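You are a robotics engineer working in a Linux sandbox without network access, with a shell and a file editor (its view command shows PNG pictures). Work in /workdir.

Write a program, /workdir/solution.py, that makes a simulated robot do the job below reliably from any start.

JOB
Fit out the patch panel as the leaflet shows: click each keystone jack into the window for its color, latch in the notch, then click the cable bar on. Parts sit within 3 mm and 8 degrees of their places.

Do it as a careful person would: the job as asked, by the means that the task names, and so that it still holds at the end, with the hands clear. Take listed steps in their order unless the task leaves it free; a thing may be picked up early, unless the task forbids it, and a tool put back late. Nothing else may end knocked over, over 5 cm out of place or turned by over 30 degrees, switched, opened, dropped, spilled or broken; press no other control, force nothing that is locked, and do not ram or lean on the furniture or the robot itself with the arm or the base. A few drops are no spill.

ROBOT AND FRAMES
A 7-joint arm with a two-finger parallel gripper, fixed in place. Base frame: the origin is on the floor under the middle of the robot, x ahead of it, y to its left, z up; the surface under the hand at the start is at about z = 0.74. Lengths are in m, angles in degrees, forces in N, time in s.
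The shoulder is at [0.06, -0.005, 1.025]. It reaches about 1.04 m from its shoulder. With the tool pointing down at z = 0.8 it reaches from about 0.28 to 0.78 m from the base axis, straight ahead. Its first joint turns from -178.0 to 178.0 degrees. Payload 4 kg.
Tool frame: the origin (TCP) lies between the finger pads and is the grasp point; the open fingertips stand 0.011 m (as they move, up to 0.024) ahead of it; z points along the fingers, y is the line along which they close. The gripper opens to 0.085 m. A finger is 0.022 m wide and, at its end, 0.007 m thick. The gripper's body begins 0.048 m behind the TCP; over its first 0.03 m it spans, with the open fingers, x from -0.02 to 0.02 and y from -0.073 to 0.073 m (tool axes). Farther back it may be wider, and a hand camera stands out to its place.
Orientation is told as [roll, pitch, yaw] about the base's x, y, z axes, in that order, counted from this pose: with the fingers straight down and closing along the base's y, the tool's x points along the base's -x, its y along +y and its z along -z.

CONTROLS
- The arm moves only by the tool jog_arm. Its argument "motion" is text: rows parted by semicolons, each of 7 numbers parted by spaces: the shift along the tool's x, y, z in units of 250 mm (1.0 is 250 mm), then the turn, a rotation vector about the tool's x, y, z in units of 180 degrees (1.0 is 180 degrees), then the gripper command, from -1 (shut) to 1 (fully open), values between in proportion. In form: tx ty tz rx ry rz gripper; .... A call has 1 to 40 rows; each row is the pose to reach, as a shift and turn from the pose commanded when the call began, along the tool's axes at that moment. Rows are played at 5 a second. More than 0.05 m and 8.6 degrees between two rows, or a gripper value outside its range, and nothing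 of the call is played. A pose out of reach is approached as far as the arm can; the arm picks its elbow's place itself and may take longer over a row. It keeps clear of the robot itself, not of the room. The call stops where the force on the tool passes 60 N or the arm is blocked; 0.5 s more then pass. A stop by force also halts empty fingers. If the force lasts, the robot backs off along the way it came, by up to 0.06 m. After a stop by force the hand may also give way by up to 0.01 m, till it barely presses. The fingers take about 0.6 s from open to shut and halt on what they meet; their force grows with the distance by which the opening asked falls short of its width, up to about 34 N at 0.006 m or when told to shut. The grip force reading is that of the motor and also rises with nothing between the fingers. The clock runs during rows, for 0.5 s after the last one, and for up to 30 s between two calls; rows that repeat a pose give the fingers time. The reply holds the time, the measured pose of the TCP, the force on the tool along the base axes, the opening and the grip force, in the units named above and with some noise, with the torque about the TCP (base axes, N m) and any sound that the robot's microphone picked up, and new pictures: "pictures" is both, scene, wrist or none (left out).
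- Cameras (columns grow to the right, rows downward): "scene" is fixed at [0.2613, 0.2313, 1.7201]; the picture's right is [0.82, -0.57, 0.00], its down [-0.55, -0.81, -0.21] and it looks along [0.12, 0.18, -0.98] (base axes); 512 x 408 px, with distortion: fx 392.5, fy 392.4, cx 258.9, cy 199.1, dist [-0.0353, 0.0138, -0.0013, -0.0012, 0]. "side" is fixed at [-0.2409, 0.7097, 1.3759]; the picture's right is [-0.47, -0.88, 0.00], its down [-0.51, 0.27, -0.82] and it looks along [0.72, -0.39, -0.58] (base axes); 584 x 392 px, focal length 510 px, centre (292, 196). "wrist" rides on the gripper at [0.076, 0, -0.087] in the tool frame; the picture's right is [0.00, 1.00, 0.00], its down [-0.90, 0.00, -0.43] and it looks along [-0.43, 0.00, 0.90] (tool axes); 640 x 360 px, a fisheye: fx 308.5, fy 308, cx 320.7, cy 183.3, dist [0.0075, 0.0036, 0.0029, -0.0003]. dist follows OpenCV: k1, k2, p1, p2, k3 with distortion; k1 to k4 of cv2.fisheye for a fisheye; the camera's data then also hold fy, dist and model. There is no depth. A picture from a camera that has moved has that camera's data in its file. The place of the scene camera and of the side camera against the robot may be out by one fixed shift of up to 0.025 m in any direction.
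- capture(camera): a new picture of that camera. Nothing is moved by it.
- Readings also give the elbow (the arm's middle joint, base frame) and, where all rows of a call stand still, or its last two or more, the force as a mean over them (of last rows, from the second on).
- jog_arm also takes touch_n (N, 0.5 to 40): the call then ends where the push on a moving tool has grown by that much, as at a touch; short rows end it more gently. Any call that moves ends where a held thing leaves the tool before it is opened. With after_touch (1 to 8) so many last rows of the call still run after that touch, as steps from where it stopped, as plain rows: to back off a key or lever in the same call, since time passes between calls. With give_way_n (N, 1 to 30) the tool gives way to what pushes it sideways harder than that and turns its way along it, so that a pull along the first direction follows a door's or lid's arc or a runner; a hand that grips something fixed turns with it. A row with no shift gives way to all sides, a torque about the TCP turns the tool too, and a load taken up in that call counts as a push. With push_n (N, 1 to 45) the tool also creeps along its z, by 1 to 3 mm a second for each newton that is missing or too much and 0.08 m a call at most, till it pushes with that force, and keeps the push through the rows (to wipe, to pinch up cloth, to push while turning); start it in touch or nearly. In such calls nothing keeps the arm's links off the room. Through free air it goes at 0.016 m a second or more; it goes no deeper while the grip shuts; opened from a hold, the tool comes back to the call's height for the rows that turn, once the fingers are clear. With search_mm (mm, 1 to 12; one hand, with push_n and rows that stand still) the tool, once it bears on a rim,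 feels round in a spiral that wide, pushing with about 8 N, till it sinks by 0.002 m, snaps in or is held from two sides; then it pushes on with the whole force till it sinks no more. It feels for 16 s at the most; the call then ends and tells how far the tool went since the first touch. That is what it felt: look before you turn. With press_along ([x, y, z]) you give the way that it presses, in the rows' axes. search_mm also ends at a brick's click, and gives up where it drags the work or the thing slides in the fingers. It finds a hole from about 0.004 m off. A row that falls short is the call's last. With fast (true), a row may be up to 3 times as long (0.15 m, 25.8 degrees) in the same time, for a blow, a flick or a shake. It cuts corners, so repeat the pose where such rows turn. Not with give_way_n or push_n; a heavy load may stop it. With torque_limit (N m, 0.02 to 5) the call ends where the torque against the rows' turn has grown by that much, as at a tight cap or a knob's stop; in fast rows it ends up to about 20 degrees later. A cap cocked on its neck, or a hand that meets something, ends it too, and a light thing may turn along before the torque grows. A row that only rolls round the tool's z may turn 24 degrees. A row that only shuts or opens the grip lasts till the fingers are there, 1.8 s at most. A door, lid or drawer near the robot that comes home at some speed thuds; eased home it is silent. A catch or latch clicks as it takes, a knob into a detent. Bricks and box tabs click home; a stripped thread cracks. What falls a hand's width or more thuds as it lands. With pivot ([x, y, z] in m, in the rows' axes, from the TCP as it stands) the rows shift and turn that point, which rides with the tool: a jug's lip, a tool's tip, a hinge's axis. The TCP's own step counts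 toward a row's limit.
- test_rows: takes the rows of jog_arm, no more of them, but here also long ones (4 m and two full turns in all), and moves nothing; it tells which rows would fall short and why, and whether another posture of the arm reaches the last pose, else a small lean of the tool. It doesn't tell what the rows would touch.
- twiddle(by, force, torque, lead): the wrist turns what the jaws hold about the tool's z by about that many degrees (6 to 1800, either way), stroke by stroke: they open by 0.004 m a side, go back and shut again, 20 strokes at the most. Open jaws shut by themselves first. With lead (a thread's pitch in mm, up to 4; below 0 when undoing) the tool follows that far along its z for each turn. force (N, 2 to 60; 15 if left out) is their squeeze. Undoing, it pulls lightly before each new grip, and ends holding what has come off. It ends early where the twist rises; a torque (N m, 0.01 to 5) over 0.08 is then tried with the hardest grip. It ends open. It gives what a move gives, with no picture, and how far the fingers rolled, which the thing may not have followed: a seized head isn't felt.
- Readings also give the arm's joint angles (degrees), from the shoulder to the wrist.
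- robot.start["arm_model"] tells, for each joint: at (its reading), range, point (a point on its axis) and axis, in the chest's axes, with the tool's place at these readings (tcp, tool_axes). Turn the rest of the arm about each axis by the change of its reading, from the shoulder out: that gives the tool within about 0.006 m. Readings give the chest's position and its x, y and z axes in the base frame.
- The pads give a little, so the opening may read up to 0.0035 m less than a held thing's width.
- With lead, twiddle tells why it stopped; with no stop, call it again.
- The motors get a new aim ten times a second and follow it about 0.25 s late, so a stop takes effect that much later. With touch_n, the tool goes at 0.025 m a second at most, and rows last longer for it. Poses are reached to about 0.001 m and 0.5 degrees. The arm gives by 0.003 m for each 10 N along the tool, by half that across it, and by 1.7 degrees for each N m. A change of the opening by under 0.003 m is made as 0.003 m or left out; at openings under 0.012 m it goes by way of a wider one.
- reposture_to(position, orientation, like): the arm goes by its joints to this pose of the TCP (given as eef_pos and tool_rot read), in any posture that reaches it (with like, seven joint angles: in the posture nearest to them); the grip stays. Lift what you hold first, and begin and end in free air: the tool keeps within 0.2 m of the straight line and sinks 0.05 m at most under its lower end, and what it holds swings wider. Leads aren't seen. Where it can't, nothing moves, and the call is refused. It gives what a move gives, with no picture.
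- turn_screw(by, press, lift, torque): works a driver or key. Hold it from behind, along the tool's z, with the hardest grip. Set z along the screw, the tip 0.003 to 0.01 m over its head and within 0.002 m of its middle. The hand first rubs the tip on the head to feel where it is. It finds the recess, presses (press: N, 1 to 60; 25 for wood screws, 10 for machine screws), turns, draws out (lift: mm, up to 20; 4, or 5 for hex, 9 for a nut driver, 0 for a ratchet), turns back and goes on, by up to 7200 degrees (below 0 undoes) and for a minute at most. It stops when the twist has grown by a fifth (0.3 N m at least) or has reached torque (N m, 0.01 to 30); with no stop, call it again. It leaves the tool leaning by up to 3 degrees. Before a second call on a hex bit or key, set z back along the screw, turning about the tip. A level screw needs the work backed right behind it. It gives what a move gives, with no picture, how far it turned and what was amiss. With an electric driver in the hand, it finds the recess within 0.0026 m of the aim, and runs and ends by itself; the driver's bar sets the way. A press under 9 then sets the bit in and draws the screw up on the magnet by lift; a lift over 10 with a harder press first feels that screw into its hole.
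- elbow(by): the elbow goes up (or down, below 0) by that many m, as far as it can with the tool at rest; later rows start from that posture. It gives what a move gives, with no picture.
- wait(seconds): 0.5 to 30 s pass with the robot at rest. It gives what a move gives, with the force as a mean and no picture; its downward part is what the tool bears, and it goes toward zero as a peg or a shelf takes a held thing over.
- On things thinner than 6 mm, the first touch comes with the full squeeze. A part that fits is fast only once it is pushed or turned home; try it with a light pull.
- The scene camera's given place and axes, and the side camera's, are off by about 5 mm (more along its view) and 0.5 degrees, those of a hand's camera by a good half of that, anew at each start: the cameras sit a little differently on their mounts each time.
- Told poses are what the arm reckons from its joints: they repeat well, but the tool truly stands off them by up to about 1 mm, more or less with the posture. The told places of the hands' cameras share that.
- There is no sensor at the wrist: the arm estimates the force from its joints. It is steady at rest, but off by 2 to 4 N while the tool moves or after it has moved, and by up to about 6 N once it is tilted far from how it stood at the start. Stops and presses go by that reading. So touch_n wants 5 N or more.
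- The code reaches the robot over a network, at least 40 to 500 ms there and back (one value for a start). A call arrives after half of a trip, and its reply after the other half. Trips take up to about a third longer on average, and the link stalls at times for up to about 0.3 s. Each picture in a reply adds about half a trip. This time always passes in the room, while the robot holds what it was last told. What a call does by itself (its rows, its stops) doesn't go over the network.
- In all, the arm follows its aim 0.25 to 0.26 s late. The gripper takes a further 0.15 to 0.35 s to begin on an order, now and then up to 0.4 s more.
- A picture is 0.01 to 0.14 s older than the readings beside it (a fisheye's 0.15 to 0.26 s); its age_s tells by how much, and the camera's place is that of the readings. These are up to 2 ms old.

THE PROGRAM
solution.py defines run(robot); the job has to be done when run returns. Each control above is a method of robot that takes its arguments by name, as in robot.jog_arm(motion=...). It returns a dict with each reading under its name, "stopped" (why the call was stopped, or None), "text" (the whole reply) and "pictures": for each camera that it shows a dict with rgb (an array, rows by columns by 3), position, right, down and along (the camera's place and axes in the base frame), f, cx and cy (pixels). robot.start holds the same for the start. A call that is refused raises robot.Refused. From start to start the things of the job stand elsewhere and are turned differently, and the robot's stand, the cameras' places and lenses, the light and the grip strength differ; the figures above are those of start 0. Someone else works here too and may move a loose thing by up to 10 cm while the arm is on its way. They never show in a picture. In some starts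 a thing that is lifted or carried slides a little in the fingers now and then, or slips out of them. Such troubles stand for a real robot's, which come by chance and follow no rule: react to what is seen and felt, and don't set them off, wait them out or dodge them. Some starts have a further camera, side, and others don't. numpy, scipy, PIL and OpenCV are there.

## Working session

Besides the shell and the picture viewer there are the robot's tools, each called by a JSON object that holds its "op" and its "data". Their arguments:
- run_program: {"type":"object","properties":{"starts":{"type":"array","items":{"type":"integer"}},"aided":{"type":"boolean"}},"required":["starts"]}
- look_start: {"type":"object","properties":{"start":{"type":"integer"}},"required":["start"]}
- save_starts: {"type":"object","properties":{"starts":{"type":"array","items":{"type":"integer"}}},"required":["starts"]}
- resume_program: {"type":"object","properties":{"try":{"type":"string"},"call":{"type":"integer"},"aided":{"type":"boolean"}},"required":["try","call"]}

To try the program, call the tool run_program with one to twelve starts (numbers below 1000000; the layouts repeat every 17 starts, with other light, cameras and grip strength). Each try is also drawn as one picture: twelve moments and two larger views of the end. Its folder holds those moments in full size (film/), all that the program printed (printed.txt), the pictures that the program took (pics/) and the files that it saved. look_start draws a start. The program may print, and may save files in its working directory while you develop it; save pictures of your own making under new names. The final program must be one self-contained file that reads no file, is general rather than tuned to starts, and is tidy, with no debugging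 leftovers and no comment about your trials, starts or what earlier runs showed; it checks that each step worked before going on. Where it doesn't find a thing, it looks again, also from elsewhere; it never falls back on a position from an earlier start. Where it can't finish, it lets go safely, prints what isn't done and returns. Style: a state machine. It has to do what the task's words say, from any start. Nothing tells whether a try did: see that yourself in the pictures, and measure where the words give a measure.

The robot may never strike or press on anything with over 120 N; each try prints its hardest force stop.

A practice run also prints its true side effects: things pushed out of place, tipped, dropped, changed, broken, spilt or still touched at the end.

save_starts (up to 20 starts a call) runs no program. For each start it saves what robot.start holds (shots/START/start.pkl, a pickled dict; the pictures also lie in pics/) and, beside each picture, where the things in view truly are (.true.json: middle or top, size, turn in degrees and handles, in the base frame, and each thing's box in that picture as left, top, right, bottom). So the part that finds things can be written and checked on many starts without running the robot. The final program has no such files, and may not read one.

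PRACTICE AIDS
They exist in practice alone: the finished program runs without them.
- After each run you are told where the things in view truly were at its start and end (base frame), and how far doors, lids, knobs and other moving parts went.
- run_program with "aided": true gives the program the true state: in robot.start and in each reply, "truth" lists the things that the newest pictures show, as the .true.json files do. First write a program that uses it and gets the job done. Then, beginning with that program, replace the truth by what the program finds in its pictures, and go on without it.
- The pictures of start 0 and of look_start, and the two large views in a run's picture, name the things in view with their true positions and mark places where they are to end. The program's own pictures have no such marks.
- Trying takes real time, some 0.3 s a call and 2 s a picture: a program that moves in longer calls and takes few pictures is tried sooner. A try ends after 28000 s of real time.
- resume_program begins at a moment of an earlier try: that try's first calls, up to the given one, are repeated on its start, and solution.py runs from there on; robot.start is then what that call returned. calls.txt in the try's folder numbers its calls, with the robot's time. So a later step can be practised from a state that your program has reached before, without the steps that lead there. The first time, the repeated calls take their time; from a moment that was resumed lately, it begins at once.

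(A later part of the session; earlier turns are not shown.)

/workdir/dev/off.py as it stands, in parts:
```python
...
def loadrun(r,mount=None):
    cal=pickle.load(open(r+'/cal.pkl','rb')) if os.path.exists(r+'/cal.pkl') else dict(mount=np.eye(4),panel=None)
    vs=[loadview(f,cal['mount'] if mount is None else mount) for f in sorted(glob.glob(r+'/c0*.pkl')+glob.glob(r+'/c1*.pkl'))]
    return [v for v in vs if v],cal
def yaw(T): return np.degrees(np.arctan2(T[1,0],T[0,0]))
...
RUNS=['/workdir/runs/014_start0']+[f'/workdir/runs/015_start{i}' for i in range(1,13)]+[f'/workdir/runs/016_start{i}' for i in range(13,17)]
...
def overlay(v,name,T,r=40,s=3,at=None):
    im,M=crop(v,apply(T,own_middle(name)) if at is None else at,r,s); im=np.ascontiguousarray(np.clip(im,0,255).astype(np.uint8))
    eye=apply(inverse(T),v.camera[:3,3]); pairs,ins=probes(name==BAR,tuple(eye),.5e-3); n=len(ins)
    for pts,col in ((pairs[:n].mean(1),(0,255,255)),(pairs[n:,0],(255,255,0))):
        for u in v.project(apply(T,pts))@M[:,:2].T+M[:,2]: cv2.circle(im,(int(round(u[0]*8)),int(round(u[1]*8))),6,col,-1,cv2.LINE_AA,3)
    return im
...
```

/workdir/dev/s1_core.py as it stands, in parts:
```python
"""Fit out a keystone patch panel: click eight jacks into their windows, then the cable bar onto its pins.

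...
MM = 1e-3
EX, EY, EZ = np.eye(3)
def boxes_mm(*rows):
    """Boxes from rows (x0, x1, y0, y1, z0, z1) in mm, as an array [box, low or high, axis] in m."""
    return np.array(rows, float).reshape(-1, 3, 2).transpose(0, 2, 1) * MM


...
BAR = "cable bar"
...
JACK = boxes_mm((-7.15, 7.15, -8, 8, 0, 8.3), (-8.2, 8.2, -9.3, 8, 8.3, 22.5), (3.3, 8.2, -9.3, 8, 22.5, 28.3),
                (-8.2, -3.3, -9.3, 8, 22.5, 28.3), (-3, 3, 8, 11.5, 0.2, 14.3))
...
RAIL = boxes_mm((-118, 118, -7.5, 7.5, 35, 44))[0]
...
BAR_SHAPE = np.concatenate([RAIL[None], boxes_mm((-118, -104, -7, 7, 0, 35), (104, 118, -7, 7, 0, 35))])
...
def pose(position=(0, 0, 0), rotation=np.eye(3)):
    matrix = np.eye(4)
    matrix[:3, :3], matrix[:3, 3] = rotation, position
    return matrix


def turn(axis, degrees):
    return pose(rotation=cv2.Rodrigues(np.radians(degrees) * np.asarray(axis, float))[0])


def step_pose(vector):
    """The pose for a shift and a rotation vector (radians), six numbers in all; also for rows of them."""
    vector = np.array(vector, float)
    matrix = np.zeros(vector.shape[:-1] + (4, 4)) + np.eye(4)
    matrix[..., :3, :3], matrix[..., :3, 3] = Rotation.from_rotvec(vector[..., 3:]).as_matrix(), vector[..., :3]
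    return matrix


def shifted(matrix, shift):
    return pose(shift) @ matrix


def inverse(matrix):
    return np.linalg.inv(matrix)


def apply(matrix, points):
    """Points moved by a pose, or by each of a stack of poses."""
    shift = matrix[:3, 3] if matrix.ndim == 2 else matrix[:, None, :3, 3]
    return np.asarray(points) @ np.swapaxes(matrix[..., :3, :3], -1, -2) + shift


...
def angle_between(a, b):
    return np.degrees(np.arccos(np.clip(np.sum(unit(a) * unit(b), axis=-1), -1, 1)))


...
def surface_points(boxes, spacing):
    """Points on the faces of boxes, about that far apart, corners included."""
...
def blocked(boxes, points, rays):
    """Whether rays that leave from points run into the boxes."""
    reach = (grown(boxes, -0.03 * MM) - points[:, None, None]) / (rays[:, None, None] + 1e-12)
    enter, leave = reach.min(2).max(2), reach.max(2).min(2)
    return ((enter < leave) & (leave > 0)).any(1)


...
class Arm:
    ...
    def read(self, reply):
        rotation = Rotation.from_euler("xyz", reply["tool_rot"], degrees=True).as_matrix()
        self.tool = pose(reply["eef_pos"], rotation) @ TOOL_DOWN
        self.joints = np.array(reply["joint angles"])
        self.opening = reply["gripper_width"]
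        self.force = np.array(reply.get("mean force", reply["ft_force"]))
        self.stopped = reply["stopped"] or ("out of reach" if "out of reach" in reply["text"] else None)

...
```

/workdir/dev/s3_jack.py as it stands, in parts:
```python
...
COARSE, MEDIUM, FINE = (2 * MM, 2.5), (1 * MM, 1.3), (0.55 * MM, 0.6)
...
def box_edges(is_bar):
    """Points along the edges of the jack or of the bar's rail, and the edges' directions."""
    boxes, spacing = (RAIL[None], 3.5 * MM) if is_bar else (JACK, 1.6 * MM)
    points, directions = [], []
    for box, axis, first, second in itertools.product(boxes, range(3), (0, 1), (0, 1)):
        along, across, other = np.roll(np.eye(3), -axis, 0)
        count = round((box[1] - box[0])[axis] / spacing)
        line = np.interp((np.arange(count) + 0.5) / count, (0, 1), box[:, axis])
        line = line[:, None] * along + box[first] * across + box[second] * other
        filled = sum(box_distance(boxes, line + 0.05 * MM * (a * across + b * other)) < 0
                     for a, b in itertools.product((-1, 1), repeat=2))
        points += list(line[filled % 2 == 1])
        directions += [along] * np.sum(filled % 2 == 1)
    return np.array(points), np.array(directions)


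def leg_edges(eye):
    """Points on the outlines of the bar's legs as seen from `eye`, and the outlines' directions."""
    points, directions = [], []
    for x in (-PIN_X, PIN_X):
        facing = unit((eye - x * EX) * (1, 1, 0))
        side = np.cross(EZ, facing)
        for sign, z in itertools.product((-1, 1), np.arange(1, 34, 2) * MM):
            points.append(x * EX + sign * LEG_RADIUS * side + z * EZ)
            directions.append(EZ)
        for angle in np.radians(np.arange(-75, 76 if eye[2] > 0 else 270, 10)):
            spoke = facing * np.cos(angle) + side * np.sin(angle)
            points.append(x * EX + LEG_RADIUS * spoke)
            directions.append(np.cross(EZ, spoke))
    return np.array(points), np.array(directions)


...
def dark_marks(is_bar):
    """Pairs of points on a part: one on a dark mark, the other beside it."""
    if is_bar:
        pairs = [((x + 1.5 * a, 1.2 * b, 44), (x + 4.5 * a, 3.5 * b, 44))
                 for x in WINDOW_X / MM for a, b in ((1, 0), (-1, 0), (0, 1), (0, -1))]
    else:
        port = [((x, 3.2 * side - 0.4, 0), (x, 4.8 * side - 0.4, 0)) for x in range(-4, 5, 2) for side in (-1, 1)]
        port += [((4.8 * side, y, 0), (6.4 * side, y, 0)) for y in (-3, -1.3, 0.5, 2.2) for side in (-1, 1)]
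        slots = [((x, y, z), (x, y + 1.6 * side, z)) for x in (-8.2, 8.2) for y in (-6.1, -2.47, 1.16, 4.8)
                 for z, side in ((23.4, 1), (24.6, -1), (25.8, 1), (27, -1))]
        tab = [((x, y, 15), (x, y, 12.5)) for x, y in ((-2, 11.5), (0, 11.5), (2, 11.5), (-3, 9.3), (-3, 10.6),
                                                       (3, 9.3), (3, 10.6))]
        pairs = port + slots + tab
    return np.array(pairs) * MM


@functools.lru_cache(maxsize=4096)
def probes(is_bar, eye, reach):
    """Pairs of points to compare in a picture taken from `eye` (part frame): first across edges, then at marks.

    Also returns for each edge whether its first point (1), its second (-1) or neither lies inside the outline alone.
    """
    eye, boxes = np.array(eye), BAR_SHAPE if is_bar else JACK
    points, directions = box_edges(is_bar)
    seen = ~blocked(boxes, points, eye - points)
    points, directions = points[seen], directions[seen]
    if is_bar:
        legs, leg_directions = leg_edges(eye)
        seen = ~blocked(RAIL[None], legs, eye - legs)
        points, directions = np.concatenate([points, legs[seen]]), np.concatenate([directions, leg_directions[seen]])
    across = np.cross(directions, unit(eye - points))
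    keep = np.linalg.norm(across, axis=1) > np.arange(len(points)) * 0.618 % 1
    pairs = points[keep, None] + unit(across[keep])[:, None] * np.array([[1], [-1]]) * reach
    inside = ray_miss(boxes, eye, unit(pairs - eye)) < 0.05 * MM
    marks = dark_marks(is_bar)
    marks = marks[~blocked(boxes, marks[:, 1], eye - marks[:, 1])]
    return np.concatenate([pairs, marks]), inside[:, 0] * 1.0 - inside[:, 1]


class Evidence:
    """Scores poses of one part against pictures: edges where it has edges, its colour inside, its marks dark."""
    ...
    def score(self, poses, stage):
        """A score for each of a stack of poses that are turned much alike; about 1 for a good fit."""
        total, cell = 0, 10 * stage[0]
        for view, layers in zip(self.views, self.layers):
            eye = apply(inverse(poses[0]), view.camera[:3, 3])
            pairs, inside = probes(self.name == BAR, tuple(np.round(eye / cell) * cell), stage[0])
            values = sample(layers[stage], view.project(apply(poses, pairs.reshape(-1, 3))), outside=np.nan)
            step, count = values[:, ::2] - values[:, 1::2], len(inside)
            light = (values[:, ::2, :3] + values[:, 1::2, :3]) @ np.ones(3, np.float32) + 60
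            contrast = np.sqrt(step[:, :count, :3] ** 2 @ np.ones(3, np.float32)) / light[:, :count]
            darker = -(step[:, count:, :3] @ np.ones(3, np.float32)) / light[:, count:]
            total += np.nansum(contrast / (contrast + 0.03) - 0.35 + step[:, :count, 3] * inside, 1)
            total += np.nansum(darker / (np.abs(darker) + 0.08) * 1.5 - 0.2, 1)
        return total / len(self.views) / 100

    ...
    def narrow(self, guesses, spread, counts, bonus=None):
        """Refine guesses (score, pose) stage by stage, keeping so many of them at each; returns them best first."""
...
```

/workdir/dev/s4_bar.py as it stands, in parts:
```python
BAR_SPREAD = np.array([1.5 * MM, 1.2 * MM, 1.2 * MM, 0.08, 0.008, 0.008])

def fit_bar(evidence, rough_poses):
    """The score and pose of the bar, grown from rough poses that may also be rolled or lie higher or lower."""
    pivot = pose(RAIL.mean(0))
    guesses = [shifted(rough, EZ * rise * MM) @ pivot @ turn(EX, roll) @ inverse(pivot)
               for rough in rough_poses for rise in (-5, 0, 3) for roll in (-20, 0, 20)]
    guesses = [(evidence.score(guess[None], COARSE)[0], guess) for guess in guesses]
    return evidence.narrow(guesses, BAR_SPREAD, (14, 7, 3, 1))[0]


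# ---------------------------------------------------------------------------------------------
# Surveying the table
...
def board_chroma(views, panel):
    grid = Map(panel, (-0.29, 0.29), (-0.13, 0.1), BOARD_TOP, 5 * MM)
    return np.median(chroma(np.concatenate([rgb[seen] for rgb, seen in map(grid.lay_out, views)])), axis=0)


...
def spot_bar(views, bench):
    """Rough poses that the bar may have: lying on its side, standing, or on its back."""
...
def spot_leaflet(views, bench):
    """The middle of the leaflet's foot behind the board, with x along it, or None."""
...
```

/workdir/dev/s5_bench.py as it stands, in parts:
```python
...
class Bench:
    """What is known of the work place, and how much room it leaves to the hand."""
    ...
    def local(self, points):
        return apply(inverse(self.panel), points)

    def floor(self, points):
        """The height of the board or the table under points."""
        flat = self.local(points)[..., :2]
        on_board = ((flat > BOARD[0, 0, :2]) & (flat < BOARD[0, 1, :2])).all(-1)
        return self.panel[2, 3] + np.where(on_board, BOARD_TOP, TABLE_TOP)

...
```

View /tmp/m.png

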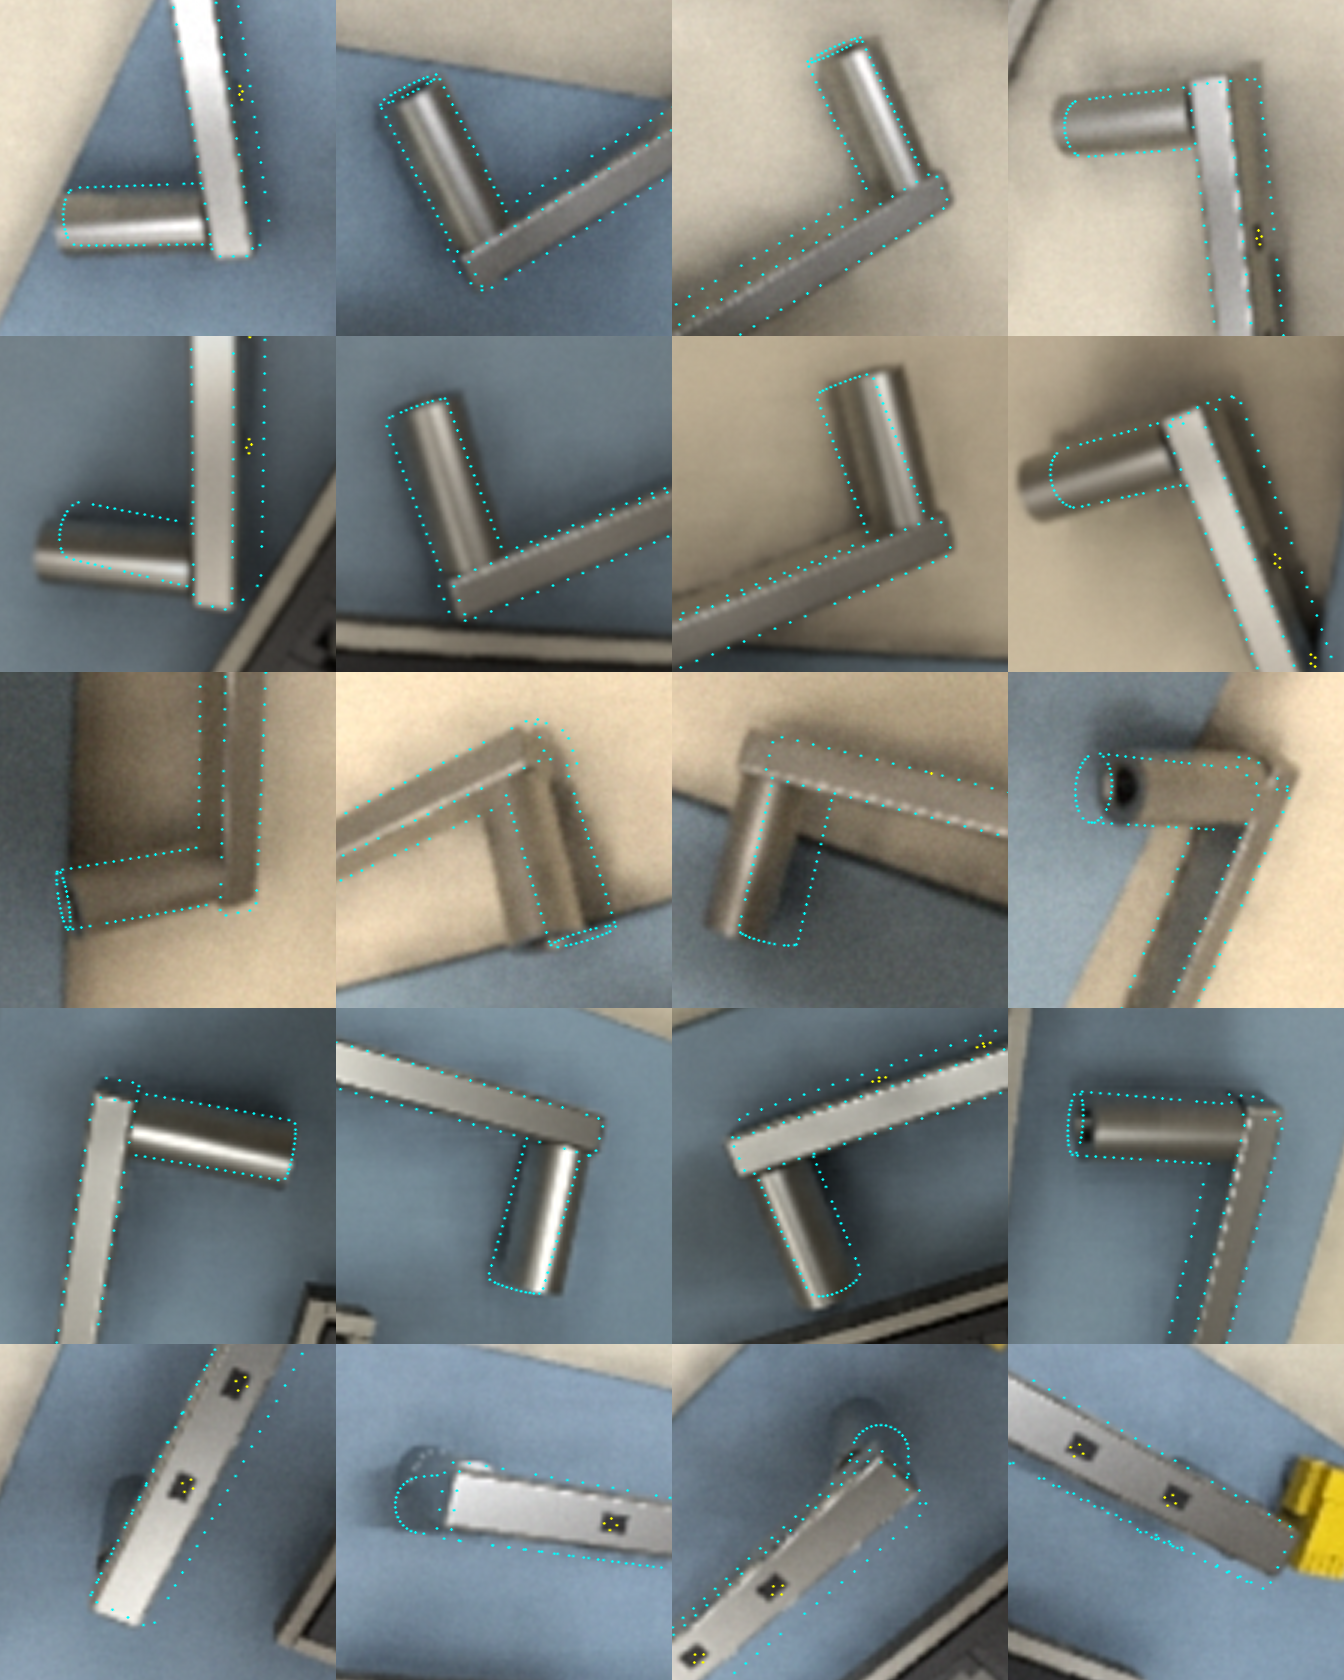

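```bash
cd /workdir; cat > /tmp/t3.py <<'E'
exec(open('/workdir/dev/off.py').read())
from scipy.optimize import linprog
Bs=pickle.load(open('/tmp/bf.pkl','rb')); D=[]
for k in range(17):
    cal=pickle.load(open(RUNS[k]+'/cal.pkl','rb')); tb=pickle.load(open(RUNS[k]+'/truth.pkl','rb'))
    if tb[BAR]['tilt']>10:
        P=cal['panel'].copy(); P[2,3]=.759; D.append((k,Bench(P),Bs[k],tb[BAR]))
def settle(T,pts,b,com):
    for _ in range(6):
        c=apply(T,com); q=apply(T,pts); d=q-c
        r=linprog([1,0,0],A_ub=-np.c_[np.ones(len(q)),d[:,1],-d[:,0]],b_ub=q[:,2]-b.floor(q),bounds=[(None,None),(-.1,.1),(-.1,.1)]).x
        T=pose(c+EZ*r[0])@step_pose([0,0,0,r[1],r[2],0])@pose(-c)@T
    return T
for name,extra in (('none',None),('foot12',(12.2,0,3)),('foot11',(11,0,12)),('all10',(10,0,35)),('mid',(9,25,35)),('top',(8.5,33,37))):
    S=BAR_SHAPE if extra is None else np.concatenate([BAR_SHAPE,boxes_mm((-118,-104,-extra[0],extra[0],extra[1],extra[2]),(104,118,-extra[0],extra[0],extra[1],extra[2]))])
    pts=surface_points(S,.004); o=[]
    for k,b,B,t in D:
        T=settle(B,pts,b,(0,0,.034)); o.append('%d:%.0f/%d %.1f'%(k,angle_between(T[:3,2],EZ),t['tilt'],(apply(T,(0,0,.022))[2]-t['centre'][2])*1e3))
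    print(name,' | '.join(o))
for k,b,B,t in D: print(k,np.round(b.local(apply(B,[(-.111,0,0),(-.111,0,.04),(.111,0,0),(.111,0,.04)]))[:,1]*1e3),t['foot_top_z'])
E
python /tmp/t3.py
```

```text
none 0:89/88 1.1 | 1:86/87 1.1 | 4:89/96 -0.2 | 5:93/97 0.0 | 6:103/105 1.1 | 8:89/90 0.3 | 9:111/117 0.0 | 10:89/88 1.3 | 11:108/113 -0.1 | 13:89/98 -1.7 | 15:89/98 -1.7 | 16:89/97 -1.5
foot12 0:97/88 3.8 | 1:91/87 3.0 | 4:97/96 1.9 | 5:101/97 2.1 | 6:108/105 2.5 | 8:97/90 3.0 | 9:111/117 0.0 | 10:97/88 4.0 | 11:108/113 -0.1 | 13:97/98 1.0 | 15:97/98 1.0 | 16:98/97 1.2
foot11 0:92/88 2.8 | 1:90/87 2.4 | 4:96/96 1.8 | 5:103/97 2.5 | 6:111/105 3.4 | 8:96/90 2.8 | 9:111/117 0.0 | 10:96/88 3.8 | 11:111/113 0.8 | 13:96/98 0.8 | 15:96/98 0.8 | 16:98/97 1.2
all10 0:90/88 2.2 | 1:88/87 1.9 | 4:90/96 1.2 | 5:106/97 4.6 | 6:109/105 3.1 | 8:90/90 1.7 | 9:119/117 2.4 | 10:90/88 2.4 | 11:119/113 3.4 | 13:90/98 1.0 | 15:90/98 1.0 | 16:106/97 4.4
mid 0:88/88 1.1 | 1:85/87 1.0 | 4:90/96 0.5 | 5:99/97 2.6 | 6:103/105 1.2 | 8:88/90 0.9 | 9:111/117 0.0 | 10:88/88 1.5 | 11:108/113 -0.1 | 13:90/98 0.0 | 15:90/98 -0.0 | 16:99/97 2.3
top 0:87/88 0.8 | 1:86/87 1.1 | 4:87/96 -0.3 | 5:98/97 1.4 | 6:103/105 1.2 | 8:87/90 0.4 | 9:111/117 0.0 | 10:87/88 1.2 | 11:108/113 -0.1 | 13:90/98 -0.5 | 15:90/98 -0.5 | 16:90/97 -0.3
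0 [233. 201. 103.  71.] [0.739, 0.764]
1 [210. 179.  75.  44.] [0.739, 0.766]
4 [137. 175.  56.  93.] [0.739, 0.768]
5 [ 86. 122. 176. 212.] [0.739, 0.766]
6 [100. 139.  72. 111.] [0.739, 0.772]
8 [156. 118.  80.  43.] [0.746, 0.763]
9 [ 90. 128. 110. 148.] [0.739, 0.772]
10 [171. 137.  71.  37.] [0.744, 0.764]
11 [128. 165.  92. 130.] [0.739, 0.77]
13 [127.  87. 102.  62.] [0.747, 0.768]
15 [41. 81. 40. 80.] [0.747, 0.768]
16 [187. 221.  77. 112.] [0.739, 0.767]
```

```bash
cd /workdir; python - <<'E'
s=open('dev/s3_jack.py').read()
i=s.index('@functools.lru_cache(maxsize=4096)'); j=s.index('    across = np.cross(directions')
s=s[:i]+'''@functools.lru_cache(maxsize=4096)
def probes(is_bar, eye, up, reach):
    """Pairs of points to compare in a picture taken from `eye` (part frame): first across edges, then at marks.

    Also returns for each edge whether its first point alone (1) or its second alone (-1) lies inside the outline.
    The bar's upright faces mirror the table, so of its rail only the face that looks `up` is used.
    """
    eye, boxes = np.array(eye), BAR_SHAPE if is_bar else JACK
    points, directions = box_edges(is_bar)
    seen = ~blocked(boxes, points, eye - points)
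    if is_bar:
        legs, leg_directions = leg_edges(eye)
        seen = np.r_[seen & (points @ up > (RAIL @ up).max() - 0.1 * MM), ~blocked(RAIL[None], legs, eye - legs)]
        points, directions = np.concatenate([points, legs]), np.concatenate([directions, leg_directions])
    points, directions = points[seen], directions[seen]
'''+s[j:]
s=s.replace('''        total, cell = 0, 10 * stage[0]
''','''        total, cell = 0, 10 * stage[0]
        up = tuple(np.round(poses[0, 2, :3] / np.abs(poses[0, 2, :3]).max() * 0.51)) if self.name == BAR else None
''').replace("tuple(np.round(eye / cell) * cell), stage[0])","tuple(np.round(eye / cell) * cell), up, stage[0])")
s=s.replace("(RAIL[None], 3.5 * MM)","(RAIL[None], 2.5 * MM)").replace("np.arange(1, 34, 2) * MM","np.arange(1, 34, 3) * MM")
s=s.replace("((x + 1.5 * a, 1.2 * b, 44), (x + 4.5 * a, 3.5 * b, 44))","((x + 1.6 * a, 1.6 * b, 44), (x + 3.6 * a, 3.6 * b, 44))")
open('dev/s3_jack.py','w').write(s)
s=open('dev/s4_bar.py').read()
i=s.index('def fit_bar'); j=s.index('# ------')
s=s[:i]+'''def fit_bar(evidence, rough_poses, floor):
    """The score and pose of the bar at rest, grown from rough poses that may also be rolled."""
    pivot, outline = pose(RAIL.mean(0)), surface_points(BAR_SHAPE, 16 * MM)

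    def height(poses):
        points = apply(poses, outline)
        return (points[..., 2] - floor(points)).min(-1)

    def resting(poses):
        return -0.06 * np.maximum(np.abs(height(poses)) / MM - 0.7, 0)

    guesses = [rough @ pivot @ turn(EX, roll) @ inverse(pivot) @ pose((0, 0, 0.02)) @ turn(axis, pitch) @ pose((0, 0, -0.02))
               for rough in rough_poses for roll in (-24, -12, 0, 12, 24) for pitch in (-2, 0, 2)
               for axis in [rough[:3, :3].T @ np.cross(EZ, rough[:3, 0])]]
    guesses = [shifted(guess, -EZ * height(guess)) for guess in guesses]
    guesses = [(evidence.score(guess[None], COARSE)[0], guess) for guess in guesses]
    return evidence.narrow(guesses, BAR_SPREAD, (14, 8, 4, 1), resting)[0]


'''+s[j:]
open('dev/s4_bar.py','w').write(s)
s=open('dev/off.py').read()
s=s.replace("probes(name==BAR,tuple(eye),.5e-3)","probes(name==BAR,tuple(eye),tuple(np.round(T[2,:3]/abs(T[2,:3]).max()*.51)),.5e-3)")
open('dev/off.py','w').write(s)
E
cat > /tmp/t2.py <<'E'
exec(open('/workdir/dev/off.py').read())
from multiprocessing import Pool
cv2.setNumThreads(1)
def one(k):
    o=[str(k)]
    vs,cal=loadrun(RUNS[k]); P=cal['panel']; b=Bench(P); sv=[v for v in vs if v.tag in('over','survey','cal')]
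    T=pickle.load(open(RUNS[k]+'/truth.pkl','rb'))
    b.chroma=board_chroma(sv,P)
    f=f'/tmp/rough{k}.pkl'
    if not os.path.exists(f): b.leaflet=spot_leaflet(sv,b); pickle.dump(spot_bar(sv,b),open(f,'wb'))
    rough=pickle.load(open(f,'rb')); t0=time.time()
    ev=Evidence(BAR,sv,b,P[:3,3]); s,B=fit_bar(ev,rough,b.floor); tb=T[BAR]; off=P[:3,3]-T['patch panel']['centre']
    def rep(s,B): return '%.2f %s tilt %.1f yaw %.1f'%(s,np.round((apply(B,(0,0,.022))-tb['centre']-off)*1e3,1),angle_between(B[:3,2],EZ)-tb['tilt'],(yaw(B)-tb['yaw']+90)%180-90)
    o.append('%d'%tb['tilt']); o.append(rep(s,B))
    w=[v for v in vs if v.tag=='bar']; s,B=fit_bar(Evidence(BAR,w,b,P[:3,3]),[B],b.floor); o.append(rep(s,B))
    return ' | '.join(o)+' %.1f'%(time.time()-t0),B
if __name__=='__main__':
    R=Pool(2).map(one,range(17)); pickle.dump([r[1] for r in R],open('/tmp/bf.pkl','wb'))
    for r in R: print(r[0])
E
OMP_NUM_THREADS=1 python /tmp/t2.py
```

```text
0 | 88 | 0.09 [-1.7  1.9  0. ] tilt 0.3 yaw 0.8 | 0.27 [0.5 0.1 0.1] tilt 0.9 yaw 0.3 4.0
1 | 87 | 0.21 [-0.4  0.  -0.5] tilt -1.2 yaw -0.4 | 0.46 [ 0.   0.1 -0.2] tilt -1.8 yaw -0.5 4.1
2 | 0 | 0.27 [-2.8 -3.8  1. ] tilt 6.9 yaw 0.2 | 0.17 [ 1.1 -0.  -0.2] tilt 0.4 yaw 0.2 4.1
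3 | 0 | 0.19 [-2.4 -4.2  1.1] tilt 9.4 yaw 0.1 | 0.44 [8.5 8.  2.3] tilt 32.7 yaw 0.2 4.1
4 | 96 | 0.01 [-2.5 -1.   1.3] tilt 0.9 yaw -0.3 | 0.33 [ 0.7 -1.8 -0.9] tilt -6.6 yaw -0.5 4.8
5 | 97 | -0.22 [-2.4 -2.1  0.4] tilt 1.3 yaw -0.7 | 0.44 [ 0.1 -1.5 -1. ] tilt -6.1 yaw -0.3 4.7
6 | 105 | -0.00 [-2.4 -1.7  2. ] tilt 3.8 yaw 0.2 | 0.55 [-0.6 -2.2 -1. ] tilt -2.4 yaw -0.4 4.3
7 | 0 | 0.47 [-5.5  0.   1.2] tilt 11.8 yaw 0.1 | 0.18 [-11.9   0.2   2.7] tilt 34.2 yaw 0.1 3.5
8 | 90 | 0.33 [-0.5 -0.6 -0.3] tilt -0.2 yaw -0.2 | 0.40 [ 0.2  0.2 -0.4] tilt -1.4 yaw 0.0 3.9
9 | 117 | 0.02 [-1.7 -2.4  1.1] tilt 0.4 yaw -0.0 | 0.23 [-0.  -2.5  0.9] tilt -0.1 yaw 0.1 4.8
10 | 88 | 0.15 [-0.4 -0.8  0.6] tilt -0.5 yaw -0.3 | 0.37 [ 0.4 -0.5  0.6] tilt 0.9 yaw -0.4 3.9
11 | 113 | -0.11 [-3.1 -2.8  1.6] tilt 1.6 yaw 0.1 | 0.27 [-0.9 -2.1 -1.9] tilt -8.4 yaw -0.3 4.2
12 | 0 | 0.30 [-3.6 -3.3  0.3] tilt 8.3 yaw -0.2 | 0.19 [-5.9 -5.7  0.7] tilt 18.8 yaw 0.0 3.7
13 | 98 | 0.42 [ 0.1 -0.6 -0.1] tilt -1.7 yaw 0.3 | 0.43 [ 1.1 -0.1 -2.4] tilt -8.2 yaw 0.4 3.9
14 | 0 | 0.34 [-2.7 -3.5  0.4] tilt 8.2 yaw 0.1 | 0.34 [-8.2 -9.   3.3] tilt 34.7 yaw -0.0 4.1
15 | 98 | 0.19 [-1.7  0.6  0.5] tilt -1.0 yaw -0.1 | 0.58 [ 0.  -0.7 -2.2] tilt -8.1 yaw -0.1 4.1
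16 | 97 | 0.01 [-1.7  0.7 -0. ] tilt 0.0 yaw 1.0 | 0.38 [ 0.1  1.2 -2.1] tilt -6.6 yaw 0.5 4.2
```

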